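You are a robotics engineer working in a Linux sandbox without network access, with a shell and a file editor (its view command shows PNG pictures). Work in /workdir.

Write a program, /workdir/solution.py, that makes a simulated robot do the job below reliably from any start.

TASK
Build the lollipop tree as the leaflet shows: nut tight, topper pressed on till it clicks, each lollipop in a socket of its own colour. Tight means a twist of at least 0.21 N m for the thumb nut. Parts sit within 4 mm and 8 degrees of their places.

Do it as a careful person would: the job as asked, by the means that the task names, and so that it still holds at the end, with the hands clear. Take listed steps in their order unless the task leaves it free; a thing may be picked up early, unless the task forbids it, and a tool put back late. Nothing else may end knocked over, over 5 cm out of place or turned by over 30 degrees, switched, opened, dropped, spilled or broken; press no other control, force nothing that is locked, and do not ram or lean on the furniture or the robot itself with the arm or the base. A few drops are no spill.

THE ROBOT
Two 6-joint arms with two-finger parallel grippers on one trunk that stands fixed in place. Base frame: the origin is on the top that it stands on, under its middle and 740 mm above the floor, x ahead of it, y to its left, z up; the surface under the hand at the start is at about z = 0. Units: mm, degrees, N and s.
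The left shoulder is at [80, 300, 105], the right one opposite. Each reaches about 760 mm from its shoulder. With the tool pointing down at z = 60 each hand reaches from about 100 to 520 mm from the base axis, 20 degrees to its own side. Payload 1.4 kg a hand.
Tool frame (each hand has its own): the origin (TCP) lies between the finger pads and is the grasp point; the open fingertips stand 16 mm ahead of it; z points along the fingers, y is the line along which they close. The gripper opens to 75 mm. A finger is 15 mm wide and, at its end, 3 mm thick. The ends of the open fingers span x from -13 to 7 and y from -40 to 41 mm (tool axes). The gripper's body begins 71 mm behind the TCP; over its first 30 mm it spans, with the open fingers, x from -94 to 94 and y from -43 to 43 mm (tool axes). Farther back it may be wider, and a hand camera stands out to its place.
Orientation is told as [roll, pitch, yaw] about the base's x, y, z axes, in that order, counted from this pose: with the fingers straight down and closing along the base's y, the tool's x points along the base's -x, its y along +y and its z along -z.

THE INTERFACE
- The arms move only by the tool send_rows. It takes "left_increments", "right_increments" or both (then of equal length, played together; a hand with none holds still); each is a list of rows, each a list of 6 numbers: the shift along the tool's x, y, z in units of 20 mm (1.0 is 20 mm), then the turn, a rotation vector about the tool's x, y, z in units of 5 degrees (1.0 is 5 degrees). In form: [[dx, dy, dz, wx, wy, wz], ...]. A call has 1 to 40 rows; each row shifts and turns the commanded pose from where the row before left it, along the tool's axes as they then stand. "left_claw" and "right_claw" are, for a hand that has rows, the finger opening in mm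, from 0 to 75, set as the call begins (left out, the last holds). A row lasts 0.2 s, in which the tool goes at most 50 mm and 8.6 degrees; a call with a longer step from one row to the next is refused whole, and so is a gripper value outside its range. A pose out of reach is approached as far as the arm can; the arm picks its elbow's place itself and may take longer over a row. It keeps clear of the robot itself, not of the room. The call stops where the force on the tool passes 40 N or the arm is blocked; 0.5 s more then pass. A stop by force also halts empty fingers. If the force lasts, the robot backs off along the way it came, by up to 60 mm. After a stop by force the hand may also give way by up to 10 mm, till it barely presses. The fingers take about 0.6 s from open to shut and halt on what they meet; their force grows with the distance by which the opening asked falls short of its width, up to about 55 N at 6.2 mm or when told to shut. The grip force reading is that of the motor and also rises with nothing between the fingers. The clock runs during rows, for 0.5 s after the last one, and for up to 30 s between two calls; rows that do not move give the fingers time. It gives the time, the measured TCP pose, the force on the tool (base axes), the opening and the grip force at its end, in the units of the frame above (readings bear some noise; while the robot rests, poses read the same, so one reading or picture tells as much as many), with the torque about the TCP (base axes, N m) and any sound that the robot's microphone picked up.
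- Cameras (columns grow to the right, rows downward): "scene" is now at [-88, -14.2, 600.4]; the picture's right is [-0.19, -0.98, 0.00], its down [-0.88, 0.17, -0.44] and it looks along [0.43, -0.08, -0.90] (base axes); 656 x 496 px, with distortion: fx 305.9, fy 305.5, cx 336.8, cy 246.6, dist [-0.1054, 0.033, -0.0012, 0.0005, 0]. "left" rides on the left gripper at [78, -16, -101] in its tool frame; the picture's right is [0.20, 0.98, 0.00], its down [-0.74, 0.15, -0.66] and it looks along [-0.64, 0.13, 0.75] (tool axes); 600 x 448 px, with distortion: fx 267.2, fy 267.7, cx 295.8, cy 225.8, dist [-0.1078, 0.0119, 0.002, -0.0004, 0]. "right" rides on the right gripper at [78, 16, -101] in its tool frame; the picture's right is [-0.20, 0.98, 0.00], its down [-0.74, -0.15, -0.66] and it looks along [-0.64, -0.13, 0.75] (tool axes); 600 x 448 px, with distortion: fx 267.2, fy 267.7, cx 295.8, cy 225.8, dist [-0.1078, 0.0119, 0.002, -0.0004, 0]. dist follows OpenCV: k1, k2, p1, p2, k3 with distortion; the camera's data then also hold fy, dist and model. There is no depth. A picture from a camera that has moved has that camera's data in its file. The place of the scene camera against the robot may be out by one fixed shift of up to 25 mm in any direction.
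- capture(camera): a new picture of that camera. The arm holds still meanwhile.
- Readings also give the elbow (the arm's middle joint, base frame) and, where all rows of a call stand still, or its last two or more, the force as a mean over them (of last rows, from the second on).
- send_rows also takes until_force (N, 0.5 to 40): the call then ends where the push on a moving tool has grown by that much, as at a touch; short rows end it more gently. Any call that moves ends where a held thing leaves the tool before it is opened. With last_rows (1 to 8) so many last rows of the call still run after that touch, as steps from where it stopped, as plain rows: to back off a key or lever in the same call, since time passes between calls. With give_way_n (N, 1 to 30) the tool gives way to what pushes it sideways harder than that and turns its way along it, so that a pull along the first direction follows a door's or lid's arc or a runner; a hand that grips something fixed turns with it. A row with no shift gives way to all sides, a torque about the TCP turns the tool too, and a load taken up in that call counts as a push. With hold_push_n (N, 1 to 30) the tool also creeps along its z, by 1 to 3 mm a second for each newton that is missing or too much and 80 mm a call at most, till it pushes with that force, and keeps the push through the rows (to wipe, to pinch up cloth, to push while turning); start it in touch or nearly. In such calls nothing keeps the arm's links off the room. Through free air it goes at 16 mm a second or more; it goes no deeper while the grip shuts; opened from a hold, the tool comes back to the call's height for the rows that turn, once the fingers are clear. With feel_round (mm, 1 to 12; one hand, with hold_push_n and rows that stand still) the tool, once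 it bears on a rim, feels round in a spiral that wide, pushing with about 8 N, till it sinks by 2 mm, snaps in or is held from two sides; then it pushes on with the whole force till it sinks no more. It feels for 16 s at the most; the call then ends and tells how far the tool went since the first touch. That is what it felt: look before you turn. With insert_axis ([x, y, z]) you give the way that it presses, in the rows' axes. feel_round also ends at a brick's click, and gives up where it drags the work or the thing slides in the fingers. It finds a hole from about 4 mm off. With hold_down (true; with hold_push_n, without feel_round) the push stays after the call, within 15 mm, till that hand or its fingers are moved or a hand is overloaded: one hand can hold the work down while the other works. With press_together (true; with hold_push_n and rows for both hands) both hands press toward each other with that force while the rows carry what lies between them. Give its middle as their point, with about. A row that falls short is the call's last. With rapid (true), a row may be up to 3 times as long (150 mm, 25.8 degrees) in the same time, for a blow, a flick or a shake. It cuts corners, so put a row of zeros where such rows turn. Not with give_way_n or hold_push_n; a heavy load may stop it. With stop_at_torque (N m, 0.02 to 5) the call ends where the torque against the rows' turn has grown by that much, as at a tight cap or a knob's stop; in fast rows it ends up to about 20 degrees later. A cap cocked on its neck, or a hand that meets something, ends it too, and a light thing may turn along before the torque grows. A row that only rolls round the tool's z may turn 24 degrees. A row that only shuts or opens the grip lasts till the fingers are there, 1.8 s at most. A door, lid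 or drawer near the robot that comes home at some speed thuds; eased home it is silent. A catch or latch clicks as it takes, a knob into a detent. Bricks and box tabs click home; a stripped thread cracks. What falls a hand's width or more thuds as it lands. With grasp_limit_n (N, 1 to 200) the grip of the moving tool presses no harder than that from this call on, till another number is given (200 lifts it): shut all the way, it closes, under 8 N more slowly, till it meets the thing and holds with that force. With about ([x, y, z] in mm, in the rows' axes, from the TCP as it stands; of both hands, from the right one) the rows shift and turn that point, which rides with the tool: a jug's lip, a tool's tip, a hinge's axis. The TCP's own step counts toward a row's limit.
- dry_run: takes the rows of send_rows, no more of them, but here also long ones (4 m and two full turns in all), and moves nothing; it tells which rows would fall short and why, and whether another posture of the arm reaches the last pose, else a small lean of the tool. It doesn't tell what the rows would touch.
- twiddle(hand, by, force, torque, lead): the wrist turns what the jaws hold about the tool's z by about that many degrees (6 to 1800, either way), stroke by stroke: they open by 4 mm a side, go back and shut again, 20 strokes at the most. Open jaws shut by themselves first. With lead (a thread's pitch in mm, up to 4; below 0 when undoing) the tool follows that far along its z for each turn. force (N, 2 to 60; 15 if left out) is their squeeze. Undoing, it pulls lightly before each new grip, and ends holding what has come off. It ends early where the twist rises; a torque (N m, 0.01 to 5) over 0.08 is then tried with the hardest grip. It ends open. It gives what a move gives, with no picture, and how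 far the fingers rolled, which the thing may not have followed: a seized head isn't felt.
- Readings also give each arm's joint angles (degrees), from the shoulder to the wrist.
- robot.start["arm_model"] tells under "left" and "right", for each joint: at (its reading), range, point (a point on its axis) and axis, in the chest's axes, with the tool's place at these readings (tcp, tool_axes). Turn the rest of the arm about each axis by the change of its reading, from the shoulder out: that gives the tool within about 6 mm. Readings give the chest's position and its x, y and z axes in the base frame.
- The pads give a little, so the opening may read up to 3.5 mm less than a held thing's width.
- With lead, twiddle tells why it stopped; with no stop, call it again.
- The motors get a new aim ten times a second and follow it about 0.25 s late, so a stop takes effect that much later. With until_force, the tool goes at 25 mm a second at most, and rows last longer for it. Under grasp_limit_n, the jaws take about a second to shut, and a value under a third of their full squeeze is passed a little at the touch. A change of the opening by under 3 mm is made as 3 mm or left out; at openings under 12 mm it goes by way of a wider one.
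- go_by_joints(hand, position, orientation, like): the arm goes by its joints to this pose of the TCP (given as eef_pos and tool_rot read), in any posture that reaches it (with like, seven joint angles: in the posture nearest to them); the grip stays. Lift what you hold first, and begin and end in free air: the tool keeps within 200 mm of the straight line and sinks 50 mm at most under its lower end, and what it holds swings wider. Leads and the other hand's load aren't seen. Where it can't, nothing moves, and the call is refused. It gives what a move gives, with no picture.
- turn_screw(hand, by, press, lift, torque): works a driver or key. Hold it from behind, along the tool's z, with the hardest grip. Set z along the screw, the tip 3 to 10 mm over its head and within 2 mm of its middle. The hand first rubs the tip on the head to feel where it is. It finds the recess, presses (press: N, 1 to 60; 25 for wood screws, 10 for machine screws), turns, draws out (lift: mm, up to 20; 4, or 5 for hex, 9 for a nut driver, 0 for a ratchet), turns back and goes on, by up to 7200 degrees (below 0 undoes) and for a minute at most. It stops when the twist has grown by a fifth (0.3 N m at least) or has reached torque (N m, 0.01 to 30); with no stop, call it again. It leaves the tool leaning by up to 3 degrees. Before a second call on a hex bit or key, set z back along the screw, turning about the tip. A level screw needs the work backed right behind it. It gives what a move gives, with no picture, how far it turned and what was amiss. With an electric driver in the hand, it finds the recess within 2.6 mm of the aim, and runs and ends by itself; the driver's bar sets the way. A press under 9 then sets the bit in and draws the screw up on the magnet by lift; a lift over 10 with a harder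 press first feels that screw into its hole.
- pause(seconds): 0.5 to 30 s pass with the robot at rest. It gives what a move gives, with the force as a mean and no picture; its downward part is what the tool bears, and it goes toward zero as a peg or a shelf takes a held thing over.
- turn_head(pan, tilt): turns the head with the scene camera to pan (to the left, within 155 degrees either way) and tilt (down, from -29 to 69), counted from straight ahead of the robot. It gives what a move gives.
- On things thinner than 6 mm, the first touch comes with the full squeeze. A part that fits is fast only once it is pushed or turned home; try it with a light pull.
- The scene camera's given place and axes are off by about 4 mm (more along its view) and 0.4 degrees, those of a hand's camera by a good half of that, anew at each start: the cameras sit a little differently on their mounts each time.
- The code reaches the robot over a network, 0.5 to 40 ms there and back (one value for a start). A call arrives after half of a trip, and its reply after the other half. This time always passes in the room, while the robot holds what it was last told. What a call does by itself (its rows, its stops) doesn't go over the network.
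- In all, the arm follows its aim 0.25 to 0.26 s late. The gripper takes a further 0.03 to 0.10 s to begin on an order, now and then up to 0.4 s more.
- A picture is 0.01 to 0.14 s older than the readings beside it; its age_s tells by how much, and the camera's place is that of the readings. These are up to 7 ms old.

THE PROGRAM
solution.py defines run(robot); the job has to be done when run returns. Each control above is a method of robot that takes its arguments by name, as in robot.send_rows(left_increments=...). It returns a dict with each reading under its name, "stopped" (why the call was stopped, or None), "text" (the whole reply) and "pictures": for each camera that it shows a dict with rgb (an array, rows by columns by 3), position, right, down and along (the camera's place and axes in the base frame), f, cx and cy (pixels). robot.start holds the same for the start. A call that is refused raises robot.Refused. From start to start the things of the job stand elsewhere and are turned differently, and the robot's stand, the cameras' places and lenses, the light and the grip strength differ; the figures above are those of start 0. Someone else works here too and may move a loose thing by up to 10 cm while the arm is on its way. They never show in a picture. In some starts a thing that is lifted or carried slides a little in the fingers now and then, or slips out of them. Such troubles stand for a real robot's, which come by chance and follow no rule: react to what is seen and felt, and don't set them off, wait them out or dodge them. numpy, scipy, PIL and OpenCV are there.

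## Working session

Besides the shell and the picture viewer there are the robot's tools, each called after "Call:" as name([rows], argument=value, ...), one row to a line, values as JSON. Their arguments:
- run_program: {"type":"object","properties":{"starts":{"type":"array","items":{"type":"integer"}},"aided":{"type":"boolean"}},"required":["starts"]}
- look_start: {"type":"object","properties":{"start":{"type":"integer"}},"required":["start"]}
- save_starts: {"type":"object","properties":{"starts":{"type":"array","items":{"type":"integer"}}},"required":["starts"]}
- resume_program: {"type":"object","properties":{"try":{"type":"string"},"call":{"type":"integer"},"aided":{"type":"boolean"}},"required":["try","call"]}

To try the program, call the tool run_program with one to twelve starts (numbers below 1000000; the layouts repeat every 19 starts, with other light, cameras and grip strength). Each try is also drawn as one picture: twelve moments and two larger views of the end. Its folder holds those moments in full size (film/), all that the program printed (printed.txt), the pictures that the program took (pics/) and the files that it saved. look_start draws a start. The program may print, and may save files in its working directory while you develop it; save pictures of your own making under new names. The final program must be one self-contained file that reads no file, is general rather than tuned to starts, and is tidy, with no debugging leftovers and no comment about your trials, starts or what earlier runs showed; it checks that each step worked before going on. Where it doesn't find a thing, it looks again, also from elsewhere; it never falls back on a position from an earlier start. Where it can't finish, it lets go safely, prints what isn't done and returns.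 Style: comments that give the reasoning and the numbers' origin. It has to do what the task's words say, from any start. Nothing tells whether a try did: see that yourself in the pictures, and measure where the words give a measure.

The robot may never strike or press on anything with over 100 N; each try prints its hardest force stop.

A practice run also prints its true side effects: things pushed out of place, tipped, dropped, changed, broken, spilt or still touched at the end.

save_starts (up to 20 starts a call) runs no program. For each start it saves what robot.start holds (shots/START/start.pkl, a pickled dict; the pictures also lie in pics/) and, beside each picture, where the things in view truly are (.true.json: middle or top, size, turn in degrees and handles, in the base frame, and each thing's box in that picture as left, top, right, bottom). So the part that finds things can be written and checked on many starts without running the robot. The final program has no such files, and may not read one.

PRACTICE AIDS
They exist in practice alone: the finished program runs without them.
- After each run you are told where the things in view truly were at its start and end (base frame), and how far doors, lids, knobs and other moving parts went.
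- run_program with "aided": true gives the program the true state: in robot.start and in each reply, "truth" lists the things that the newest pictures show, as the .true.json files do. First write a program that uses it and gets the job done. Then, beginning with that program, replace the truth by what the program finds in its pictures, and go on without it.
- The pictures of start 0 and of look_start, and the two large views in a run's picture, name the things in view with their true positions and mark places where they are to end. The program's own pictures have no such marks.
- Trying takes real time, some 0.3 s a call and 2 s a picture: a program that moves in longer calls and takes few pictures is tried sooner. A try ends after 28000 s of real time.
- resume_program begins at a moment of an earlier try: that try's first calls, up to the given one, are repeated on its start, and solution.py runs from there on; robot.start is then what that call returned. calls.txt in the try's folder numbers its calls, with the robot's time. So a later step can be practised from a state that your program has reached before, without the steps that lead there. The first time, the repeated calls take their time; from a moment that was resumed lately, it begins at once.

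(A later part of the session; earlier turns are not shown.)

```bash
cd /workdir; cat src/40_camera.py src/50_parts.py src/60_fitting.py
```

```text
# ----------------------------------------------------------------------------------------------
# Cameras
# ----------------------------------------------------------------------------------------------

class Lens:
    """A camera's optics, with OpenCV's distortion. Points are in the camera's frame."""

    def __init__(self, picture):
        self.focus = np.array([picture["f"], picture["fy"]])
        self.middle = np.array([picture["cx"], picture["cy"]])
        self.dist = np.array(picture["dist"], float)
        self.size = np.array(picture["rgb"].shape[1::-1])

    def pixels(self, points):
        depth = points[..., 2]
        x, y = points[..., 0] / np.maximum(depth, 1e-3), points[..., 1] / np.maximum(depth, 1e-3)
        k1, k2, p1, p2, _ = self.dist
        rr = x * x + y * y
        radial = 1 + (k1 + k2 * np.minimum(rr, 3)) * np.minimum(rr, 3)  # the formula folds back outside the picture
        bent = np.stack([x * radial + 2 * p1 * x * y + p2 * (rr + 2 * x * x),
                         y * radial + p1 * (rr + 2 * y * y) + 2 * p2 * x * y], -1)
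        return np.where((depth > 1)[..., None], np.clip(bent * self.focus + self.middle, -9e3, 9e3), -9e3)

    def rays(self, pixels):
        flat = ((np.asarray(pixels, float) - self.middle) / self.focus).reshape(-1, 1, 2)
        flat = cv2.undistortPointsIter(flat, np.eye(3), self.dist, None, None, (cv2.TERM_CRITERIA_COUNT, 20, 0))
        return unit(np.c_[flat[:, 0], np.ones(len(flat))]).reshape(np.shape(pixels)[:-1] + (3,))


def sample(image, pixels, smooth=True):
    """The image's values at any array of pixels; zero outside it."""
    flat = pixels.reshape(-1, 2).astype(np.float32)
    padded = np.r_[flat, np.zeros((-len(flat) % 1024 or 1024, 2), np.float32)].reshape(-1, 1024, 2)
    values = cv2.remap(image, padded, None, cv2.INTER_LINEAR if smooth else cv2.INTER_NEAREST)
    return values.reshape((-1,) + image.shape[2:])[:len(flat)].reshape(pixels.shape[:-1] + image.shape[2:])


def unhidden(lens, mount, opening, pad):
    """The part of a hand camera's picture that the hand itself leaves free."""
    fingers = [[(x, s * (opening / 2 + y), z) for z, back, thick in rows for x in (back, 6.5) for y in (0, thick)]
               for s in (-1, 1) for rows in zip(FINGER, FINGER[1:])]
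    body = [(x, y, z) for x in (-94, -40, 8) for y in np.linspace(-52, 52, 5) for z in (-58, -95)]
    hidden = np.zeros(lens.size[::-1], np.uint8)
    for piece in fingers + [body]:
        cv2.fillConvexPoly(hidden, cv2.convexHull(lens.pixels(carry(inverse(mount), piece)).round().astype(np.int32)), 1)
    return 1 - cv2.dilate(hidden, cv2.getStructuringElement(cv2.MORPH_ELLIPSE, (2 * pad + 1,) * 2))


class View:
    """A picture and where its camera stood. Its owner is an arm or the head."""

    def __init__(self, picture, owner):
        self.rgb, self.lens, self.owner = picture["rgb"], Lens(picture), owner
        self.given = frame(picture["position"], picture["along"], picture["right"])
        self.on_hand = isinstance(owner, Arm)
        if self.on_hand:
            self.q, self.opening = owner.q + owner.hang(owner.q), owner.opening
            self.given = inverse(owner.read) @ self.given
        self.correct()

    def correct(self):
        """Places the camera by what is known of its errors by now."""
        self.pose = self.mount = mounted(self.given, self.owner.mount)
        self.free = np.ones(self.rgb.shape[:2], np.uint8)
        if self.on_hand:
            self.tool = self.owner.stand @ forward(self.q + self.owner.zeros, self.owner.side)
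            self.pose = self.tool @ self.mount
            # 5 mm of unknown mount move the fingers' image by 14 px.
            self.free = unhidden(self.lens, self.mount, self.opening, 16 if self.owner.doubt else 3)
        self.free[:2] = self.free[-2:] = self.free[:, :2] = self.free[:, -2:] = 0

    @property
    def eye(self):
        return self.pose[:3, 3]

    def pixels(self, points):
        return self.lens.pixels((points - self.eye) @ self.pose[:3, :3])

    def rays(self, pixels):
        return self.lens.rays(pixels) @ self.pose[:3, :3].T

    def scale(self, point):
        """Pixels to the millimetre at a point."""
        return self.lens.focus[0] / norm(point - self.eye)

    def sees(self, points):
        return sample(self.free, self.pixels(np.asarray(points, float)), False) > 0

    def colours(self, points):
        return sample(self.rgb, self.pixels(points)).astype(np.float32)


class Head:
    """The head with the scene camera."""

    name = "scene"

    def __init__(self, robot):
        self.robot, self.mount = robot, np.zeros(6)

    def look(self, pan):
        self.robot.turn_head(pan=float(pan), tilt=55)  # at this tilt the table's whole depth is in the picture
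        return View(self.robot.capture(camera="scene")["pictures"]["scene"], self)


def snap(arm):
    arm.last_view = View(arm.robot.capture(camera=arm.name)["pictures"][arm.name], arm)
    return arm.last_view


def mounted(given, error):
    return shift(error[:3]) @ given @ pose_of(np.r_[0, 0, 0, error[3:]])


# ----------------------------------------------------------------------------------------------
# The kit. Sizes (mm) were measured in calibrated pictures of the parts.
# ----------------------------------------------------------------------------------------------

STALKED = ("lollipop", "topper")
HEIGHTS = {"base": 22, "short sleeve": 22, "large tier": 15.5, "long sleeve": 45.5, "small tier": 15.5, "nut": 13.5}
CHAMFER, SHOULDER, STUD_TOP = 112, 119.5, 150.5  # heights on the post
STACK_TOP = sum(HEIGHTS.values()) - HEIGHTS["nut"]
THREAD_TOP, PITCH = 128, 1.25  # over its thread the stud is plain, and the nut slides
TOPPER_DEPTH = 8.5  # how far it goes onto the stud
SOCKET_LENGTH, SOCKET_DEPTH = 25, 21
RACK_TOP = 25


def lollipop(colour):
    """Head, twist of the wrapper, stick. Its origin is the head's middle; z runs down the stick."""
    solids = [ball((0, 0, 0), 12.6, colour), rod(12 * Z, 22.3 * Z, 2.5, colour, 5.3), rod(22.3 * Z, 77.2 * Z, 1.9, "white")]
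    return Thing("lollipop", solids, colour=colour, name=colour + " lollipop")


def topper():
    """Ball, stem and foot, with axes like a lollipop's."""
    solids = [ball((0, 0, 0), 19.5, "pink"), rod(19 * Z, 36 * Z, 4.8, "white"), rod(36 * Z, 41 * Z, 4.8, "white", 8),
              rod(41 * Z, 52.3 * Z, 8, "white", 12.6)]
    return Thing("topper", solids, colour="pink")


def sleeve(kind):
    return Thing(kind, [rod(0 * Z, HEIGHTS[kind] * Z, 14, "red")], colour="red")


def nut():
    return Thing("nut", [rod(0 * Z, HEIGHTS["nut"] * Z, 15.9, "brass")], colour="brass")


def tier(kind):
    """Hub, disc and sockets, which lean out by 16 degrees. The hole's long side lies along x."""
    radius, colours = (82, ("red", "yellow") * 4) if kind == "large tier" else (52, ("green", "purple", "orange") * 2)
    solids = [rod(3.5 * Z, HEIGHTS[kind] * Z, 13.5), rod(0 * Z, 3.5 * Z, radius, "white")]
    for k, colour in enumerate(colours):
        place = turn(2, 360 * k / len(colours)) @ shift((radius - 12, 0, 3.5)) @ turn(1, 16)
        solids.append(rod(*carry(place, [0 * Z, SOCKET_LENGTH * Z]), 5.9, colour))
    return Thing(kind, solids, colour="white")


def base():
    """Disc, its rise, the post (which mirrors the disc, so has no outline), its chamfer and the stud."""
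    chamfer = block(shift(Z * (CHAMFER + SHOULDER) / 2), (16, 10, SHOULDER - CHAMFER), "steel")
    chamfer.corners[chamfer.corners[:, 2] > CHAMFER + 1, 0] *= 9 / 16
    solids = [rod(0 * Z, 11 * Z, 74.6, "red"), rod(11 * Z, HEIGHTS["base"] * Z, 70, None, 14),
              block(shift(Z * CHAMFER / 2), (16, 10, CHAMFER)), chamfer, rod(SHOULDER * Z, STUD_TOP * Z, 3.9)]
    return Thing("base", solids, colour="red")


def rack(length):
    return Thing("rack", [block(shift(RACK_TOP / 2 * Z), (length, 90, RACK_TOP), "pine")], colour="pine", name=f"{length} mm rack")


def leaflet():
    """The sheet, from its lower edge, and the wedge behind it."""
    solids = [block(turn(1, 22.4) @ shift((2, 0, 146)), (4, 420, 292), "white"), block(shift((90, 0, 60)), (80, 420, 120))]
    return Thing("leaflet", solids, colour="white")


def length_of(thing):
    """From the ball's middle to the other end."""
    return thing.solids[-1].pose[2, 3] + thing.solids[-1].half[2]


def middle_of(thing):
    """The middle of the solid by which it is taken."""
    return (thing.pose @ thing.solids[0].pose)[:3, 3]


def end_of(thing):
    """The middle of the end that goes into or onto its place."""
    return thing.place + thing.axis * (length_of(thing) if thing.kind in STALKED else 0)


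def width_of(thing):
    return 2 * thing.solids[0].extent[0]


# ----------------------------------------------------------------------------------------------
# Laying a thing's shape over pictures
# ----------------------------------------------------------------------------------------------

# Each colour as a stretch in the plane of log(red / green) and log(green / blue), from its look in
# glare to its look in shade, and half the stretch's width. Lights and cameras shift it by 0.06.
COLOURS = {"red": ((0.65, 0.02), (1.6, 0.3), 0.24), "orange": ((0.68, 0.7), (0.72, 1.6), 0.2),
           "yellow": ((0.15, 0.85), (0.2, 1.9), 0.2), "brass": ((0.26, 0.9), (0.42, 1.7), 0.24),
           "green": ((-0.45, 0.55), (-0.8, 1.05), 0.24), "purple": ((0.25, -0.35), (0.6, -0.9), 0.2),
           "pink": ((0.5, -0.24), (0.85, -0.26), 0.18), "wood": ((0.16, 0.18), (0.34, 0.42), 0.12),
           "white": ((0.0, 0.0), (0.06, 0.1), 0.17), "pine": ((0.26, 0.42), (0.45, 0.65), 0.13)}


def tint(rgb):
    logs = np.log(rgb.astype(np.float32) + 6)  # the 6 keeps the grain of dark pixels from counting as colour
    return logs[..., 0] - logs[..., 1], logs[..., 1] - logs[..., 2]


def likeness(tints, colour):
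    """From 0 to 1, how well tints match a colour."""
    (a, b), (far_a, far_b), width = COLOURS[colour]
    a, b, da, db = tints[0] - a, tints[1] - b, far_a - a, far_b - b
    along = np.clip((a * da + b * db) / (da * da + db * db), 0, 1)
    return np.clip(2 - 1.5 * np.hypot(a - along * da, b - along * db) / width, 0, 1)


def contrast(inside, outside, colour):
    """From 0 to 1, how much two colours look like the two sides of the edge of a thing of this colour."""
    if colour == "steel":  # it has any look but that of the red base behind it
        return contrast(outside, inside, "red")
    own = likeness(tint(inside), colour)
    if colour in ("white", "pine"):  # pale things differ from the table more in brightness than in tint
        channel = 2 if colour == "white" else 1
        return own * np.clip(np.log((inside[..., channel] + 6) / (outside[..., channel] + 6)) / 0.3, 0, 1)
    return np.clip(own - likeness(tint(outside), colour), 0, 1)


def outline(solid, eye, spacing):
    """Points on a solid's outline as seen from the eye, with outward directions; in the thing's frame."""
    middle = solid.pose[:3, 3]
    ahead, distance = unit(middle - eye), norm(middle - eye)
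    across = np.array(square_to(ahead))
    if solid.corners is None:
        n = max(12, int(2 * np.pi * solid.skin / spacing))
        out, lean = ring(1, 0, n)[:, :2] @ across, solid.skin / distance
        return middle + solid.skin * (out * np.sqrt(1 - lean**2) - ahead * lean), out
    rays = solid.corners - eye
    flat = rays @ across.T / np.maximum(rays @ ahead, 1)[:, None] * distance
    hull = cv2.convexHull(flat.astype(np.float32), returnPoints=False)[:, 0]
    hull = np.r_[hull, hull[0]]
    length = np.r_[0, np.cumsum(norm(np.diff(flat[hull], axis=0)))]
    n = int(np.clip(length[-1] / spacing, 12, 70))
    where = np.interp((np.arange(n) + 0.5) / n * length[-1], length, np.arange(len(hull)))
    a, b = solid.corners[hull[where.astype(int)]], solid.corners[hull[where.astype(int) + 1]]
    points = a + (b - a) * (where % 1)[:, None]
    out = unit(np.cross(b - a, points - eye))
    return points, out * np.sign(np.sum(out * (points - middle), 1))[:, None]


def hidden(points, view, things):
    """For each point, whether one of the things stands between it and the camera. Its own arm is in view.free."""
    steps, rays = np.r_[1.5:20:2.5, 20:70:5, 70:260:9], view.eye - points
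    way = points[:, None] + unit(rays)[:, None] * np.minimum(steps, norm(rays)[:, None])[..., None]
    low, high, covered = way.min((0, 1)), way.max((0, 1)), np.zeros(len(points), bool)
    for thing in things:
        a, b = thing.bounds()
        if thing.name != view.owner.name and (a < high).all() and (b > low).all():
            covered |= (thing.distance(way) < -0.2).any(1)
    return covered


class Edges:
    """A thing's outline in one view, and where the picture shows an edge near each point of it."""

    def __init__(self, thing, view, reach, others):
        self.view, eye = view, carry(inverse(thing.pose), [view.eye])[0]
        scale = view.scale(thing.place)
        pieces = [(k, *outline(solid, eye, max(1.5, 2.5 / scale))) for k, solid in enumerate(thing.solids) if solid.colour]
        solid = np.concatenate([np.full(len(points), k) for k, points, _ in pieces])
        points, out = (np.concatenate([piece[k] for piece in pieces]) for k in (1, 2))
        placed, beside = carry(thing.pose, points), carry(thing.pose, points + 0.5 * out)
        shown = view.sees(placed)
        if shown.any():
            shown[shown] = ~hidden(beside[shown], view, [thing, *others])
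        self.solid, self.points = solid[shown], points[shown]
        pixels = view.pixels(placed[shown])
        tangent = unit(view.pixels(placed + np.cross(beside - placed, unit(placed - view.eye)))[shown] - pixels)
        self.normal = tangent[:, ::-1] * [1, -1]
        self.normal *= np.sign(np.sum(self.normal * (view.pixels(beside[shown]) - pixels), 1))[:, None]
        self.pixels, self.strength = pixels, np.zeros(len(pixels))
        if len(pixels):
            self.search(thing, max(1.5, reach * scale), scale)

    def search(self, thing, reach, scale):
        """Colours are read every half pixel across the outline, and compared 2 px to either side."""
        n = int(np.ceil(2 * reach))
        offsets = np.arange(-n - 4, n + 5) / 2
        across = self.pixels[:, None] + self.normal[:, None] * offsets[:, None]
        rgb, free = sample(self.view.rgb, across).astype(np.float32), sample(self.view.free, across, False)
        inside, outside, score = rgb[:, :-8].copy(), rgb[:, 8:], np.zeros((len(rgb), 2 * n + 1))
        for k in np.unique(self.solid):
            solid, mine = thing.solids[k], self.solid == k
            if solid.corners is not None and solid.radius and solid.radius * scale < 2.5:
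                inside[mine] = rgb[mine, 2:-6]  # a thin rod is narrower than that
            score[mine] = contrast(inside[mine], outside[mine], solid.colour)
        # The edge lies where the colour changes fastest from the inner one to the outer one.
        slope = np.sum((rgb[:, 3:-5] - rgb[:, 5:-3]) * unit(inside - outside), -1)
        score *= free[:, :-8] * free[:, 8:]
        best = (score * np.sqrt(np.maximum(slope, 0)) / (1 + (offsets[4:-4] / reach) ** 2 / 2)).argmax(1)
        rows = np.arange(len(rgb))
        way = unit(inside[rows, best] - outside[rows, best])
        near = best[:, None] + np.arange(1, 8)
        drop = np.maximum(-np.diff(np.sum(rgb[rows[:, None], near] * way[:, None], -1)), 0) ** 2 + 1e-6
        found = np.sum(drop * (offsets[near[:, :-1]] + 0.25), 1) / drop.sum(1)
        self.pixels = self.pixels + self.normal * found[:, None]
        self.strength = score[rows, best] * np.clip(slope[rows, best] / 6, 0, 1)

    def misses(self, pose):
        return np.sum((self.view.pixels(carry(pose, self.points)) - self.pixels) * self.normal, 1)


class Fit:
    """The pose at which a thing's outline best meets the edges in some views.

    spread tells how far the present pose may be out: mm along and degrees about the given axes,
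    through the thing's origin. share is, for each solid, the part of its visible outline that was
    found, and count the number of outline points that it rests on.
    """

    def __init__(self, thing, views, spread, reaches=(5, 2.5, 1.2), others=(), axes=np.eye(4)):
        about = shift(thing.place) @ frame(np.zeros(3), axes[:3, 2], axes[:3, 0])
        rest, spread, x = inverse(about) @ thing.pose, np.array(spread, float), np.zeros(6)

        def posed(x):
            return about @ pose_of(x * spread) @ rest

        for reach in reaches:
            edges = [Edges(thing.at(posed(x)), view, reach, others) for view in views]

            def misses(x):
                pose = posed(x)
                return np.concatenate([np.zeros(0)] + [e.misses(pose) for e in edges])

            strength = np.concatenate([np.zeros(0)] + [e.strength for e in edges])
            # Neighbouring points share their errors, so a view counts as 25 of them at the most.
            weight = np.concatenate([np.zeros(0)] + [e.strength * min(1, 5 / np.sqrt(e.strength.sum() + 1)) for e in edges])
            wide = np.concatenate([np.zeros(0)] + [np.full(len(e.points), reach * e.view.scale(thing.place)) for e in edges])
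            for narrowing in (0.6, 0.35, 0.2):
                tolerance = np.maximum(0.5, wide * narrowing)
                trust = weight / tolerance / np.sqrt(1 + (misses(x) / tolerance) ** 2)
                x, covariance = least_squares(lambda x: np.r_[trust * misses(x), x], x, 1)
        self.pose, self.doubt = posed(x), np.sqrt(np.diag(covariance)) * spread
        solid = np.concatenate([np.zeros(0, int)] + [e.solid for e in edges])
        self.count = np.bincount(solid, minlength=len(thing.solids))
        met = (strength > 0.3) & (np.abs(misses(x)) < np.maximum(1.0, 0.6 * wide))
        self.share = np.bincount(solid, met, len(thing.solids)) / np.maximum(self.count, 1)
        self.quality, self.edges = met.sum() / max(len(met), 1), edges
```

```bash
cd /workdir; cat src/65_finding.py src/68_calibration.py
```

```text
# ----------------------------------------------------------------------------------------------
# Finding things
# ----------------------------------------------------------------------------------------------

CELL = 4.0
# Cells over all that the arms can reach, and somewhat more.
GRID = np.stack(np.meshgrid(np.arange(-200, 900, CELL), np.arange(-1000, 1000, CELL), [0.0], indexing="ij"), -1)[:, :, 0]

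# How far a first guess may be out (see Fit), for a thing that rests on the table and for any other.
RESTING, LOOSE = (6, 6, 0.3, 0.2, 0.2, 6), (6, 6, 6, 6, 6, 6)


def table_colour(view):
    """The median colour of the table's wood in a view."""
    rgb = view.rgb[::6, ::6][view.free[::6, ::6] > 0]
    wood = rgb[(likeness(tint(rgb), "wood") > 0.5) & (rgb[:, 0] > 45)]
    return np.median(wood if len(wood) > 50 else rgb, 0)


def stands_out(rgb, tints, colour, table):
    """From 0 to 1, how much pixels look like this colour rather than like the table."""
    if colour == "white":  # twice the wood's blue in the same light, and a third more in a shadow
        return likeness(tints, colour) * np.clip(np.log((rgb[..., 2] + 6) / (table[2] + 6)) / 0.25 - 1, 0, 1)
    if colour == "pine":  # yellower than the table by 0.2, and lighter
        yellower = np.clip((tints[1] - tint(table)[1]) / 0.1 - 0.4, 0, 1)
        return yellower * (tints[0] > 0.15) * (tints[1] < 0.75) * np.clip(rgb[..., 1] / table[1] * 3 - 2.2, 0, 1)
    return likeness(tints, colour)


def from_above(views, colours, z):
    """For each colour a map of the cells at this height: the share of the views that show it there."""
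    points, weights = (GRID + Z * z).astype(np.float32), np.full(GRID.shape[:2], 0.02, np.float32)
    maps = np.zeros((len(colours),) + GRID.shape[:2], np.float32)
    for view in views:
        rays = points - view.eye.astype(np.float32)
        pixels = view.lens.pixels(rays @ view.pose[:3, :3].astype(np.float32))
        shown = sample(view.free, pixels, False) > 0
        weight = unit(rays[shown])[:, 2] ** 2  # a flat view is easily blocked
        rgb = sample(view.rgb, pixels[shown]).astype(np.float32)
        tints, table = tint(rgb), table_colour(view)
        weights[shown] += weight
        for colour, share in zip(colours, maps):
            share[shown] += weight * stands_out(rgb, tints, colour, table)
    return maps / weights


def stencil(half, radius, yaw=0.0, rim=12.0):
    """A filter that answers 1 to a rounded rectangle with nothing of its colour in a rim round it."""
    n = int((norm(half) + radius + rim) / CELL) + 1
    cells = np.stack(np.meshgrid(*[np.arange(-n, n + 1) * CELL] * 2, [0.0], indexing="ij"), -1)[:, :, 0]
    out = Solid(turn(2, yaw), (*half, 1e4), radius, 0, None).distance(cells)
    inside, round_it = out < 0, (out > CELL) & (out < CELL + rim)
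    return (inside / inside.sum() - round_it / round_it.sum()).astype(np.float32)


def best_place(shares, half, radius=0.0, yaws=(0,), rim=12.0, allowed=True):
    """The score and pose at which a map looks most like a rounded rectangle."""
    best = (-1.0, None)
    for yaw in yaws:
        scores = cv2.filter2D(shares, -1, stencil(half, radius, yaw, rim), borderType=cv2.BORDER_CONSTANT) * allowed
        cell = np.unravel_index(scores.argmax(), scores.shape)
        if scores[cell] > best[0]:
            best = (scores[cell], shift(GRID[cell]) @ turn(2, yaw))
    return best


def nearest_views(views, point, most=6):
    shown = [view for view in views if view.sees(point)]
    return sorted(shown, key=lambda view: -view.scale(point) * np.sqrt(max(unit(view.eye - point)[2], 0)))[:most]


def turn_by_sockets(tier, views, most):
    """The tier turned about its axis, by so many degrees at most, till its sockets' colours match the pictures."""
    yaws = np.arange(-most, most, 2.0)
    scores = np.zeros(len(yaws))
    for socket, view in product(tier.solids[2:], views):
        middles = carry(tier.pose @ turn(2, yaws), [socket.pose[:3, 3]])[:, 0]
        scores += likeness(tint(view.colours(middles)), socket.colour)
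    return tier.at(tier.pose @ turn(2, yaws[ndimage.gaussian_filter1d(scores, 2, mode="wrap").argmax()]))


def sphere_of_directions(n):
    k = np.arange(n) + 0.5
    z = 1 - 2 * k / n
    return heading(k * 137.508) * np.sqrt(1 - z * z)[:, None] + Z * z[:, None]


DIRECTIONS = sphere_of_directions(7000)  # 2.4 degrees apart: 3 mm at a stick's end


def stick_scores(thing, views, directions):
    """How well a white stick (or the topper's stem and foot) shows along each direction from the ball."""
    last = thing.solids[-1]
    along = np.linspace(26, length_of(thing) - 4, 8)
    scores = np.zeros(len(directions))
    for view in views:
        size = 2 * int((last.radius + 4) * view.scale(thing.place)) + 3
        blue = np.log(view.rgb[..., 2].astype(np.float32) + 6)
        ridge = cv2.morphologyEx(blue, cv2.MORPH_TOPHAT, np.ones((size, size), np.uint8))
        white = np.clip(ridge / 0.5, 0, 1) * likeness(tint(view.rgb), "white") * view.free
        points = thing.place + directions[:, None] * along[:, None]
        # Seen end on, a stick would be no more than the ball's own band or glint.
        clear = norm(np.cross(points - thing.place, unit(thing.place - view.eye))) > thing.solids[0].skin + 2
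        scores += (sample(white.astype(np.float32), view.pixels(points)) * clear).mean(1)
        if thing.kind == "lollipop":
            scores += 0.3 * likeness(tint(view.colours(thing.place + 20 * directions)), thing.colour)
    return scores / len(views)


def laid_flat(thing):
    """The pose in which a thing would rest on the table, with its place and heading as they are."""
    if thing.kind not in STALKED:
        return shift(thing.place * [1, 1, 0]) @ turn(2, bearing(thing.pose[:3, 0]))
    # It lies on the band round its ball, which stands 0.5 mm proud, and on its other end.
    last, height = thing.solids[-1], thing.solids[0].skin + 0.5
    dip = np.degrees(np.arcsin((height - last.radius - last.flare) / length_of(thing)))
    return shift([*thing.place[:2], height]) @ turn(2, bearing(thing.axis)) @ turn(1, 90 + dip)


def rests(thing):
    flat = laid_flat(thing)
    return abs(flat[2, 3] - thing.place[2]) < 4 and angle(flat[:3, 2], thing.axis) < 5


def fit_stalked(thing, views, others):
    """Fits a lollipop or the topper, of which only the ball's place is roughly known."""
    radius = thing.solids[0].skin
    low = thing.place[2] < radius + 7
    alone = Thing("ball", thing.solids[:1], shift([*thing.place[:2], radius + 0.5]) if low else thing.pose)
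    fit = Fit(alone, views, (6, 6, 1 if low else 12, 1, 1, 1), (6, 2), others)
    if fit.quality < 0.2:
        return fit
    thing = thing.at(fit.pose)
    tip = thing.place[2] + DIRECTIONS[:, 2] * length_of(thing) - thing.solids[-1].extent[0] * (thing.place[2] < 40)
    directions, tip = DIRECTIONS[(tip > -4) & (tip < 50)], tip[(tip > -4) & (tip < 50)]
    axis = directions[(stick_scores(thing, views, directions) + 0.05 * (tip < 3)).argmax()]
    # The white band halves the ball, and the half that was found may be either.
    fits = [refit(thing.at(frame(thing.place + axis * along * radius, axis, square_to(axis)[0])), views, others, (3.5, 1.5))
            for along in (0, -0.7, 0.7)]
    return max(fits, key=lambda fit: belief(thing, fit))


def fit_stalk(thing, views, others):
    """The pose of a lollipop or the topper that is known to a few millimetres and 30 degrees, and how sure it is.

    On the tree a white stalk shows against white, lighter or darker. So the ball is placed by its
    colour, and the stalk is then swung about it till both its sides lie on edges of any kind.
    """
    fit = Fit(Thing("ball", thing.solids[:1], thing.pose), views, (3, 3, 3, 1, 1, 1), (6, 2.5, 1.2), others)
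    place, axis = fit.pose[:3, 3], thing.axis
    along = np.linspace(thing.solids[0].skin + 4, length_of(thing) - 1, 24)
    radius = -np.min([solid.distance(Z * along[:, None] + 30 * X) for solid in thing.solids[1:]], 0)[:, None] + 30
    shown = [~hidden(place + axis * along[:, None], view, others) for view in views]
    for step, n, width in ((1.0, 30, 1.2), (0.2, 9, 0.6)):  # degrees, steps to either side, mm to either side of an edge
        swings = np.tan(np.radians(step * (np.indices((2 * n + 1,) * 2).reshape(2, -1).T - n)))
        directions, edges = unit(axis + swings @ np.array(square_to(axis))), 0
        for view, free in zip(views, shown):
            middles, across = place + directions[:, None] * along[:, None], unit(np.cross(directions, place - view.eye))[:, None]
            sides = [np.clip(norm(np.log((view.colours(middles + side * across * (radius - width)) + 6)
                                         / (view.colours(middles + side * across * (radius + width)) + 6))) / 0.3, 0, 1)
                     for side in (-1, 1)]
            edges = edges + ((np.minimum(*sides) + np.mean(sides, 0)) / 2 * free * view.sees(middles)).sum(1)
        edges = edges / max(np.sum(shown), 12)
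        # What the views leave open stays as it was known.
        scores = edges - 0.03 * np.log1p((angle(directions, thing.axis) / 2) ** 2)
        weights = np.maximum(scores - scores.max() + 0.02, 0) * (angle(directions, directions[scores.argmax()]) < 2)
        axis = unit(weights @ directions)
    return frame(place, axis, thing.pose[:3, 0]), min(fit.quality / 0.7, edges[scores.argmax()])


def refit(thing, views, others, reaches=(5, 2.5, 1.2)):
    """Fits a thing from near its pose, held to the table if it rests on that."""
    if not rests(thing):
        fit = Fit(thing, views, (4, 4, 2, 3, 3, 5), reaches, others)
        if not rests(thing.at(fit.pose)):
            return fit
        thing = thing.at(fit.pose)
    return Fit(thing.at(laid_flat(thing)), views, RESTING, reaches, others)


def belief(thing, fit):
    """From 0 to 1. A ball alone doesn't make a lollipop, nor a white disc a tier."""
    if fit.count.sum() < 12:
        return 0.0
    if thing.kind in STALKED:
        # The white band takes a fifth of the ball's outline.
        return np.sqrt(min(1, fit.share[0] / 0.8) * fit.share[-1]) if len(fit.share) > 1 else 0.0
    if "tier" in thing.kind:
        return np.average(fit.share[2:], weights=fit.count[2:] + 1e-3)
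    return fit.quality


def find_large(thing, views, known, allowed):
    """Looks for the base, a tier, a rack or the leaflet; gives it posed, or None.

    A thing that has a pose is sought at that height, and turned about as it was.
    """
    was = np.eye(4) if thing.pose is None else shift(-thing.place * [1, 1, 0]) @ thing.pose
    solid = next(solid for solid in thing.solids if solid.colour)
    for other in known:
        if other.kind in ("base", "large tier", "small tier", "rack"):
            allowed = allowed & (norm((GRID - other.place)[..., :2]) > 70)
    if thing.kind == "leaflet":
        # Its front edge is the line where white begins; further back its image spreads out.
        white = from_above(views, ["white"], 0)[0]
        rising = np.maximum(white - np.roll(ndimage.maximum_filter1d(white, 3, axis=0), 4, axis=0), 0)
        score, pose = best_place(rising, (6, solid.half[1]), yaws=range(-20, 21, 2), allowed=allowed)
        pose = pose @ shift((-5, 0, 0))
    else:
        shares = from_above(views, [thing.colour], was[2, 3] + 2 * solid.half[2])[0]
        yaws = range(0, 180, 6) if thing.kind == "rack" else [0]
        score, pose = best_place(shares, solid.half[:2], solid.radius, yaws, allowed=allowed)
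    if score < 0.2:
        return None
    most, thing = 90 if thing.pose is None else 44, thing.at(pose @ was)
    views = nearest_views(views, thing.place + 10 * Z, 8)
    if "tier" in thing.kind:
        thing = turn_by_sockets(thing, views, most)
    fit = refit(thing, views, known, (8, 4, 2))
    if belief(thing, fit) > 0.3:
        return thing.at(fit.pose)
    return thing if score > 0.3 else None  # before the cameras are calibrated, only the map agrees


def find_small(wanted, views, known, allowed, heights=(13, 38, 60, 84)):
    """Looks for lollipops, sleeves, the nut and the topper; gives those found, the surest first.

    The heights are those of a head that lies, leans on a rack, or stands in one.
    """
    colours = sorted({"yellow" if thing.colour == "brass" else thing.colour for thing in wanted})
    leads = []
    for z in heights:
        for colour, shares in zip(colours, from_above(views, colours, z)):
            scores = cv2.filter2D(shares, -1, stencil((0, 0), 18 if colour == "pink" else 12.5, rim=8)) * allowed
            peaks = (scores > 0.22) & (scores == ndimage.maximum_filter(scores, 5))
            leads += [(score, colour, point + Z * z) for score, point in zip(scores[peaks], GRID[peaks])]
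    found = []
    for score, colour, point in sorted(leads, key=lambda lead: -lead[0] - 0.15 * (lead[2][2] < 20)):
        others, near = known + [thing for _, thing in found], nearest_views(views, point)
        # Colour that known things of that colour account for is no lead.
        alike = [Thing("", solids, thing.pose) for thing in others
                 for solids in [[s for s in thing.solids if s.colour == colour or s.colour == "brass" == thing.colour]] if solids]
        rays = [point + unit(point - view.eye) * np.arange(-110, 111, 5.0)[:, None] for view in near]
        if not near or np.mean([any(thing.distance(ray).min() < 4 for thing in alike) for ray in rays]) > 0.6:
            continue
        guesses = []
        for thing in {t.name: t for t in wanted if t.colour == colour or (t.colour, colour) == ("brass", "yellow")}.values():
            if thing.kind in STALKED:
                fits = [fit_stalked(thing.at(shift(point)), near, others)]
                if 0.15 < belief(thing, fits[0]) < 0.6 and point[2] < 20:  # it may have rolled between the pictures
                    fit = fit_stalked(thing.at(shift(point)), near[:1], others)
                    fits += [fit] * int(belief(thing, fit) > 0.75 and rests(thing.at(fit.pose)))
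            else:
                fits = [refit(thing.at(shift(point * [1, 1, 0])), near, others, (8, 3, 1.2))] if point[2] < 40 else []
            guesses += [(belief(thing, fit), thing.at(fit.pose)) for fit in fits]
        guesses = [guess for guess in guesses if guess[0] > 0.45 and all(
            other.distance(middle_of(guess[1])) > 3 for other in others if other.kind != "rack")]
        if guesses:
            found.append(max(guesses, key=lambda guess: guess[0]))
    return sorted(found, key=lambda guess: -guess[0])


# ----------------------------------------------------------------------------------------------
# Finding the robot's own errors
# ----------------------------------------------------------------------------------------------

def ray_misses(first, second, a, b):
    """For rays a and b from the camera poses first and second, two angles: by which they fail to
    meet, and by which they fail to meet on the table."""
    a, b = np.einsum("...ij,...j->...i", first[..., :3, :3], a), np.einsum("...ij,...j->...i", second[..., :3, :3], b)
    apart, normal = first[..., :3, 3] - second[..., :3, 3], np.cross(a, b)
    skew = np.sum(normal * apart, 1) / np.hypot(norm(np.cross(a, apart)), norm(np.cross(b, apart)))
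    grounded = unit(apart - a * first[..., 2, 3:] / np.minimum(a[:, 2:], -0.05))
    return skew, np.sum(np.cross(b, grounded) * unit(normal), 1) / 2


def common_features(views):
    """Spots of wood grain and print that two views share: rows of both views' numbers, a weight and two rays."""
    sift, found = cv2.SIFT_create(900, contrastThreshold=0.012, enable_precise_upscale=True), []
    for view in views:
        spots, looks = sift.detectAndCompute(cv2.cvtColor(view.rgb, cv2.COLOR_RGB2GRAY), view.free)
        if len(spots) < 2:
            raise Trouble("a camera shows nothing")
        found.append((view.lens.rays([spot.pt for spot in spots]), np.sqrt(looks / looks.sum(1, keepdims=True))))
    rows = []
    for i, j in combinations(range(len(views)), 2):
        unlike = 1 - found[i][1] @ found[j][1].T
        best = unlike.argmin(1)
        two_best = np.partition(unlike, 1, axis=1)
        a, b = found[i][0], found[j][0][best]
        # A match has to stand out from the next best, and agree with the readings within 7 degrees.
        good = (two_best[:, 0] < 0.6 * two_best[:, 1]) & (np.abs(ray_misses(views[i].pose, views[j].pose, a, b)[0]) < 0.12)
        a, b = a[good], b[good]
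        if len(a) < 12:
            continue
        _, fitting = cv2.findEssentialMat(a[:, :2] / a[:, 2:], b[:, :2] / b[:, 2:], np.eye(3), cv2.RANSAC, 0.99, 0.004, 60)
        n = 0 if fitting is None else np.count_nonzero(fitting)
        if n >= 12:  # no pair of views counts for more than 25 spots: they share its cameras' errors
            keep = np.flatnonzero(fitting)[::1 + n // 60]
            rows.append(np.c_[np.tile([i, j, min(1, np.sqrt(25 / len(keep)))], (len(a), 1)), a, b][keep])
    if not rows:
        raise Trouble("the pictures have nothing in common")
    return np.concatenate(rows)


class Calibration:
    """The errors of both arms and of the three cameras, as a set of views tells them."""

    # How large they may be, by the robot's description. For each arm: the joints' zeros (degrees),
    # its camera's place (mm) and turn (degrees), its foot's place and lean; then the head's camera.
    SPREAD = np.array(([2.5] * 6 + [2.5] * 3 + [0.3] * 3 + [8, 8, 3, 0.3, 0.6]) * 2 + [15] * 3 + [0.4] * 3)

    def __init__(self, arms, head, views):
        self.arms, self.head, self.views = arms, head, list(views)
        self.x, self.features = np.zeros(len(self.SPREAD)), common_features(views)

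    def cameras(self, x):
        """The poses of all views under these errors, which the arms and the head keep."""
        errors, given = x * self.SPREAD, np.array([view.given for view in self.views])
        self.head.mount = errors[-6:]
        poses = mounted(given, self.head.mount)
        for arm, own in zip(self.arms, np.split(errors[:-6], 2)):
            arm.correct(own)
            mine = [view.owner is arm for view in self.views]
            q = np.array([view.q for view in self.views if view.owner is arm])
            poses[mine] = arm.stand @ forward(q + arm.zeros, arm.side) @ mounted(given[mine], arm.mount)
        return poses

    def spot_misses(self, cameras):
        """Two rays to one spot have to meet, and those to wood grain have to meet at z = 0 (px)."""
        first, second = cameras[self.features[:, :2].T.astype(int)]
        misses = ray_misses(first, second, self.features[:, 3:6], self.features[:, 6:])
        return np.concatenate(misses) * self.views[0].lens.focus[0]

    def spot_weights(self, tolerance):
        skew, height = np.split(self.spot_misses(self.cameras(self.x)) / tolerance, 2)
        trust = self.features[:, 2] / np.sqrt(1 + skew**2) / tolerance
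        return np.r_[trust, trust / (1 + height**2) * (tolerance < 3)]

    def apply(self):
        self.cameras(self.x)
        for arm in self.arms:
            arm.doubt = 0.0
        for view in self.views:
            view.correct()

    def by_spots(self):
        """A first answer, which needs no knowledge of the things; tells how far rays still miss (px)."""
        for tolerance in (20, 10, 5, 2.5, 1.5, 1, 1, 0.7, 0.7):  # px; false matches fade out as it shrinks
            weights = self.spot_weights(tolerance)
            self.x, _ = least_squares(lambda x: np.r_[weights * self.spot_misses(self.cameras(x)), x], self.x, 1)
        self.apply()
        return np.median(np.abs(self.spot_misses(self.cameras(self.x))[:len(self.features)]))

    def by_things(self, things, reaches):
        """Moves the errors and the things together till all outlines meet; tells how far they miss (px)."""
        n = len(self.x)
        for reach in reaches:
            seen = [(k, i, Edges(thing, view, reach, ())) for k, thing in enumerate(things)
                    for i, view in enumerate(self.views) if view.sees(thing.place) and view.scale(thing.place) > 0.38]
            rows = np.concatenate([
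                np.c_[np.tile([k, i, reach * e.view.scale(things[k].place)], (len(e.points), 1)),
                      e.strength * min(1, 4 / np.sqrt(e.strength.sum())), e.points, e.pixels, e.normal][e.strength > 0.2]
                for k, i, e in seen if e.strength.sum() > 5])
            which, where = rows[:, :2].T.astype(int)
            wide, weight, points, pixels, normals = rows[:, 2], rows[:, 3], rows[:, 4:7], rows[:, 7:9], rows[:, 9:]
            lenses = {view.owner: view.lens for view in self.views}
            shown_by = [np.array([view.owner is owner for view in self.views])[where] for owner in lenses]
            free = np.array([(30, 30, 0.1, 0.1, 0.1, 30) if rests(thing) else [30] * 6 for thing in things])
            starts = [laid_flat(thing) if rests(thing) else thing.pose for thing in things]

            def posed(y):
                return np.array([mounted_about(pose, step) for pose, step in zip(starts, y * free)])

            def misses(cameras, poses):
                local, found = carry((inverse(cameras)[:, None] @ poses)[where, which], points[:, None])[:, 0], pixels.copy()
                for lens, mine in zip(lenses.values(), shown_by):
                    found[mine] = lens.pixels(local[mine])
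                return np.r_[np.sum((found - pixels) * normals, 1), self.spot_misses(cameras)]

            y = np.zeros((len(things), 6))
            for narrowing in (0.6, 0.3):
                cameras, poses, tolerance = self.cameras(self.x), posed(y), np.maximum(0.5, wide * narrowing)
                r = misses(cameras, poses)
                trust = np.r_[weight / np.hypot(tolerance, r[:len(rows)]), self.spot_weights(max(0.7, reach / 3))]
                J = np.zeros((len(r), n + y.size), np.float32)
                for j in range(n):
                    J[:, j] = (misses(self.cameras(self.x + 1e-3 * np.eye(n)[j]), poses) - r) / 1e-3 * trust
                for j in range(6):  # a point hangs on one thing alone, so all things can be nudged at once
                    slope = (misses(cameras, posed(y + 1e-4 * np.eye(6)[j])) - r) / 1e-4 * trust
                    J[np.arange(len(rows)), n + 6 * which + j] = slope[:len(rows)]
                J = csr_matrix(J).astype(float)
                change = np.linalg.solve((J.T @ J).toarray() + np.eye(n + y.size), J.T @ (trust * r) + np.r_[self.x, y.ravel()])
                self.x, y = self.x - change[:n], y - change[n:].reshape(-1, 6)
            for thing, pose in zip(things, posed(y)):
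                thing.pose = pose
            self.apply()
        return np.median(np.abs(misses(self.cameras(self.x), posed(y))[:len(rows)]))
```

```bash
cd /workdir; cat src/70_workplace.py src/75_planning.py
```

```text
# ----------------------------------------------------------------------------------------------
# The workplace
# ----------------------------------------------------------------------------------------------

TABLE_HALF = np.array([417, 620])
PARKED = np.array([0, -25, 75, 65, 0, 0.0])  # folded back, with the hand half a metre up


def kit():
    """The loose parts that the leaflet lists."""
    colours = ("red", "yellow") * 4 + ("green", "purple", "orange") * 2
    return [tier("large tier"), tier("small tier"), sleeve("short sleeve"), sleeve("long sleeve"), nut(), topper(),
            *map(lollipop, colours)]


def slab(height):
    return Thing("slab", [block(np.eye(4), (4000, 4000, 2 * height))], np.eye(4))


class Workplace:
    """What is known of the table and of all that is on it."""

    def __init__(self, robot):
        self.arms = [Arm(robot, name) for name in ("left", "right")]
        self.head, self.rng = Head(robot), np.random.default_rng(0)
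        self.room, self.things = [], []  # what can't move; what lies loose
        self.tree = []  # the base and the parts that are on it

    def known(self, without=()):
        return [thing for thing in self.room + self.things + self.tree if thing not in without]

    def space(self, arm, more=()):
        """An arm's room as things stand, with its load and the other arm."""
        others = [other.as_thing() for other in self.arms if other is not arm]
        return Space(arm, self.known() + list(more) + others, load=arm.load)

    def travel(self, arm, q):
        """Takes an arm to a posture, over the height of any lying thing that may have been moved."""
        if not np.isfinite(q).all():
            raise Trouble("a place is out of the arm's reach")
        arm.way_back = None
        ends = arm.balls(np.array([arm.q, q]), Space(arm, [], load=arm.load).hand)
        lowest = (ends[0][..., 2] - ends[1]).min()
        self.space(arm, [slab(min(35, lowest - 2))] if lowest > 5 else []).go(q)

    def park(self, but=None):
        for arm in self.arms:
            if arm is not but and np.abs(arm.q - PARKED).max() > 5:
                self.travel(arm, PARKED)

    def on_table(self, points, margin=0):
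        """Whether points lie on the table, and not under or behind the leaflet."""
        inside = (np.abs(carry(inverse(self.table), points)[..., :2]) < TABLE_HALF - margin).all(-1)
        for thing in self.things:
            if thing.kind == "leaflet":
                local = carry(inverse(thing.pose), points)
                inside &= (local[..., 0] < -8 - margin) | (np.abs(local[..., 1]) > thing.solids[0].half[1] + margin)
        return inside

    def find_furniture(self, views, margin):
        """The table with the walls at its far and left edges, the base and the leaflet."""
        self.things, self.tree = [], [find_large(base(), views, [], norm(GRID - 300 * X) < 400)]
        if not self.tree[0]:
            raise Trouble("the base isn't in sight")
        # The base stands near the table's middle; that tells this table from its neighbour.
        _, self.table = best_place(from_above(views, ["wood"], 0)[0], TABLE_HALF, yaws=range(-4, 5), rim=40,
                                   allowed=norm(GRID - self.tree[0].place) < 50)
        walls = [block(shift((TABLE_HALF[0] + 500 - margin, 0, 0)), (1000, 4000, 4000)),
                 block(shift((0, TABLE_HALF[1] + 500 - margin, 0)), (4000, 1000, 4000)),
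                 block(shift((0, -TABLE_HALF[1] - 650 + margin, 0)), (4000, 1000, 700))]  # the next table's things
        self.room = trunk([arm.foot for arm in self.arms], 12) + [Thing("wall", [wall], self.table) for wall in walls]
        found = find_large(leaflet(), views, self.room, self.on_table(GRID) & (GRID[..., 0] > self.tree[0].place[0] + 80))
        if not found:
            raise Trouble("the leaflet isn't in sight")
        self.things.append(found)

    def missing(self):
        """The parts of the kit whose place isn't known."""
        parts = kit()
        for thing in self.things + self.tree + [arm.load for arm in self.arms if arm.load]:
            parts = [part for part in parts if part is not next((p for p in parts if p.name == thing.name), None)]
        return parts

    def find_parts(self, views, allowed=True):
        """Adds those of the missing things that these views show."""
        allowed = allowed & self.on_table(GRID)
        racks = [thing for thing in map(rack, (192, 144)) if all(thing.name != other.name for other in self.things)]
        for thing in [part for part in self.missing() if "tier" in part.kind] + racks:
            found = find_large(thing, views, self.known(), allowed)
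            self.things += [found] if found else []
        small = [part for part in self.missing() if "tier" not in part.kind]
        for _, thing in find_small(small, views, self.known(), allowed) if small else []:
            if any(part.name == thing.name for part in self.missing()):
                self.things.append(thing)

    def overview(self, arm, most, more):
        """Hand camera views of an arm's side of the table, from postures that differ in every joint."""
        views, cells = [snap(arm)], GRID[::10, ::10] + 10 * Z
        cells = cells[self.on_table(cells) & (cells[..., 0] > 0)]
        q = self.rng.uniform([-110, -30, 40, 30, -45, -110], [110, 60, 130, 82, 45, 110], (12000, 6))
        cameras = arm.tool(q) @ views[0].mount
        good = np.flatnonzero((spare(q) > 5) & (cameras[:, 2, 2] < -0.65) & (cameras[:, 2, 3] < 400))
        good = good[self.space(arm, more).gap(q[good]) > 15][:700]
        q, cameras = q[good], cameras[good]
        local = carry(inverse(cameras), cells)
        # A cell counts where it is in the picture, near enough and seen from more than 36 degrees up.
        shown = (sample(views[0].free, views[0].lens.pixels(local), False) * np.clip((650 - norm(local)) / 250, 0, 1)
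                 * (norm(local) < 1.7 * cameras[:, 2, 3:]))
        own_side, count, chosen = 1 / (1 + np.exp(-arm.side * cells[:, 1] / 80)), np.zeros(len(cells)), []
        while len(chosen) < min(most, len(q)):
            gain = shown @ (own_side * (0.6**count + 0.02)) + 1e-6
            if chosen:
                gain *= np.minimum(1, norm((q[:, None] - q[chosen]) / [75, 45, 45, 38, 45, 105]).min(1))
            chosen.append(gain.argmax())
            count += shown[chosen[-1]]
        while chosen:
            k = chosen.pop(np.argmin(norm(q[chosen] - arm.q)))
            try:
                self.space(arm, more).go(q[k])
                views.append(snap(arm))
            except Trouble:
                continue
        self.space(arm, more).go(PARKED)
        return views

    def viewpoints(self, arm, point, distances, elevations, more=()):
        """Postures from which an arm's camera looks at a point, with the camera's place at each."""
        n, view = 20000, arm.last_view
        up = np.radians(self.rng.uniform(*elevations, n))[:, None]
        ahead = heading(self.rng.uniform(0, 360, n)) * np.cos(up) - Z * np.sin(up)
        eyes = point - ahead * self.rng.uniform(*distances, (n, 1))
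        cameras = frame(eyes, ahead + self.rng.normal(size=(n, 3)) * 0.3, self.rng.normal(size=(n, 3)))
        q = arm.joints(cameras @ inverse(view.mount))
        free = cv2.erode(unhidden(view.lens, view.mount, arm.opening, 3), np.ones((41, 41)), borderValue=0)
        good = (spare(q) > 4) & (sample(free, view.lens.pixels(carry(inverse(cameras), [point])[:, 0]), False) > 0)
        q, eyes = q[good][:500], eyes[good][:500]
        clear = self.space(arm, [slab(35), *more]).gap(q) > 14
        return q[clear], eyes[clear]

    def look_at(self, point, n, distances=(150, 220), elevations=(35, 85), arms=None):
        """Up to n close views of a point from each arm that can get them, from different sides."""
        views = []
        for arm in arms or self.arms:
            self.park(but=arm)
            q, eyes = self.viewpoints(arm, point, distances, elevations)
            for _ in range(min(n, len(q))):
                apart = np.min([angle(eyes - point, view.eye - point) for view in views] + [np.full(len(q), 50)], 0)
                try:
                    self.travel(arm, q[(apart - norm((q - arm.q) * LEVERS) / 60).argmax()])
                    views.append(snap(arm))
                except Trouble:
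                    continue
        return views

    def survey(self):
        """Looks over the table, calibrates the arms and cameras by what they see, and finds all things."""
        self.head.mount = np.zeros(6)
        for arm in self.arms:  # straight up and back from where they wait, which is clear of everything
            arm.forget()
            arm.sweep([arm.q - [0, 25, 0, 0, 0, 0], np.r_[arm.q[0], PARKED[1:]]])
        views = [self.head.look(pan) for pan in (40, -40, 0)]
        # The head's camera may be out by 25 mm. Till the things are known, the arms keep above a
        # lollipop that stands in its rack, and wide of the post and the leaflet.
        self.find_furniture(views, 25)
        unknown = [slab(100), Thing("post", [rod(0 * Z, 160 * Z, 50)], self.tree[0].pose),
                   Thing("leaflet", [block(turn(1, 22) @ shift((80, 0, 160)), (210, 490, 330))], self.things[0].pose)]
        for arm in self.arms:
            views += self.overview(arm, 12, unknown)
        self.calibration = Calibration(self.arms, self.head, views)
        self.calibration.by_spots()
        for reaches in ((8, 5, 3, 2), (3, 1.5)):
            self.find_furniture(views, 5)
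            self.find_parts(views)
            miss = self.calibration.by_things([t for t in self.tree + self.things if t.kind not in ("leaflet", "rack")], reaches)
        if miss > 1:
            raise Trouble("the cameras' pictures don't agree with one another")

    def gone(self, thing, views):
        """Whether these views have a clear sight of a thing's place, and it isn't there."""
        views = [view for view in nearest_views(views, middle_of(thing), 4) if view.scale(thing.place) > 0.45]
        fit = refit(thing, views, self.known([thing]), (4, 2))
        return fit.count.sum() >= 25 and max(belief(thing, fit), fit.quality * ("tier" not in thing.kind)) < 0.2

    def update(self, views):
        """Takes things that have gone off the map, and enters those that the views show."""
        self.things = [thing for thing in self.things if thing.kind == "leaflet" or not self.gone(thing, views)]
        self.find_parts(views, np.any([view.sees(GRID) for view in views], 0))

    def search(self, near=None):
        """Looks for the missing things: round a point, and if that doesn't do, over the whole table."""
        if near is not None:
            views = []
            for arm in sorted(self.arms, key=lambda arm: norm(arm.foot - near)):
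                views += self.look_at(near, 3, (240, 330), (50, 85), [arm]) if len(views) < 3 else []
            if views:
                self.update(views)
        if self.missing():
            self.park()
            views = [self.head.look(pan) for pan in (40, -40, 0)]
            for arm in self.arms:
                views += self.overview(arm, 7, [slab(100)])
            self.update(views)


# ----------------------------------------------------------------------------------------------
# Choosing how to hold a thing
# ----------------------------------------------------------------------------------------------

TURNS = turn(2, np.arange(0, 360, 10.0))
FLIP = turn(0, 180)
LEAST_GAP = 1.5  # the hand's balls are that much too large in places
HOVER = 62  # from this height a thing is looked at, and to this it is lifted: it clears a rack's hole


def hold(thing, slant):
    """A thing's pose in the tool frame, with its axis slanting by this angle from the fingers to the camera."""
    if thing.kind in STALKED:  # a lollipop's head lies 13 mm over the table, and the tips stay 3.5 mm over it
        return shift((-2.5, 0, 6 if thing.kind == "lollipop" else 3)) @ turn(1, slant)
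    # The tips reach 13 mm down a sleeve, and to 2.5 mm over the table or the tier's disc.
    floor = max(HEIGHTS[thing.kind] - 13, 6 if "tier" in thing.kind else 2.5)
    tilt = np.radians(180 - slant)
    return shift((-1, 0, 10)) @ turn(1, slant) @ shift(-(floor + 5.5 * np.cos(tilt) + 4 * abs(np.sin(tilt))) * Z)


def holds(thing):
    """The holds in which a thing can be fitted, and what each costs (as mm of gap).

    A stick has to point to the camera's side, to be seen, and the nearer it lies to the fingers'
    line, the less of its tip's place is lost when the ball turns in the pads.
    """
    if thing.kind in STALKED:
        slants = np.array([48, 53, 58, 64, 71])
        return np.array([hold(thing, slant) for slant in slants]), np.abs(slants - 54) / 6
    tilts = np.array([-30, -20, -12, 12, 20, 26, 32])
    return np.array([hold(thing, 180 - tilt) for tilt in tilts]), np.abs(tilts) / 12


def upright(thing):
    """The thing's pose with no turn about its own axis where that doesn't matter."""
    return frame(thing.place, thing.axis, [0.01, 0, -1]) if thing.kind in STALKED else thing.pose


def way_out(thing):
    """The direction in which a thing is lifted: along its stick if it stands in a rack."""
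    return -thing.axis if thing.kind == "lollipop" and thing.axis[2] < -0.85 else Z


def approaches(grasps, out):
    """For any array of grasp poses, the poses by which the hand comes to each and leaves it."""
    return shift(np.array([0, 18, 40, HOVER])[:, None] * out) @ grasps[..., None, :, :]


def rest_of(thing):
    """What the fingers have to miss on the thing that they take: a stick, or the sockets."""
    return [Thing("rest", thing.solids[2:], thing.pose)] if thing.solids[2:] else []


def fitting_grasps(thing, poses):
    """For any array of a thing's poses, the tool's in each hold and at each turn about its axis."""
    return poses[..., None, None, :, :] @ TURNS @ inverse(holds(thing)[0])[:, None]


def other_grasps(thing):
    """More ways to take a lollipop or the topper, good only for laying it down elsewhere."""
    if thing.kind not in STALKED:
        return np.zeros((0, 4, 4))
    reversed_holds = np.array([hold(thing, slant) for slant in (-50, -60, -70)])
    grasps = [upright(thing) @ TURNS @ inverse(reversed_holds)[:, None]]
    if way_out(thing) is Z:  # the ball is the same from all sides
        from_above = np.array([hold(thing, 180 - tilt) for tilt in (-30, -15, 0, 15, 25)])
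        grasps.append(shift(thing.place) @ turn(2, bearing(thing.axis)) @ TURNS @ inverse(from_above)[:, None])
    return np.concatenate(grasps).reshape(-1, 4, 4)


def askew(thing, grasps):
    """What grasps cost whose pads don't bear squarely on the band round a lying ball."""
    if thing.kind not in STALKED or way_out(thing) is not Z:
        return 0
    return 20 * np.abs(grasps[..., 2, 1]) + 6 * np.abs(grasps[..., :3, 1] @ thing.axis)


class Goal:
    """Where a thing belongs: its pose on a part of the tree, and from what height over that it begins.

    A part on the post may be let go a little early, to slide the rest, where the post's top would
    meet the hand. mark is the solid on the same part by which a stalk's end is lined up.
    """

    def __init__(self, thing, parent, pose, start, slides=(0,), mark=None):
        self.thing, self.parent, self.pose, self.start, self.slides, self.mark = thing, parent, pose, start, slides, mark

    @property
    def seat(self):
        return self.parent.pose @ self.pose

    @property
    def out(self):
        return self.seat[:3, 2] * (-1 if self.thing.kind in STALKED else 1)

    def at(self, height):
        return shift(np.asarray(height, float)[..., None] * self.out) @ self.seat

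    def height_of(self, thing):
        return (thing.place - self.seat[:3, 3]) @ self.out

    def rate(self, space, held, turns=TURNS):
        """For each hold and each turn about the thing's axis, a score (-99 if it won't do) and the slide."""
        scores, slides = np.full((len(held), len(turns)), -99.0), np.zeros((len(held), len(turns)))
        for slide in self.slides:
            heights = np.linspace(slide, self.start, 2 + int((self.start - slide) / 22))
            gaps = space.way_gap(self.at(heights) @ (turns @ inverse(held)[:, None])[:, :, None], scores < 0)
            score = np.where(gaps > LEAST_GAP, np.minimum(gaps, 12) + (40 - slide) / 5, -99)
            slides[score > scores], scores = slide, np.maximum(score, scores)
        return scores, slides
```

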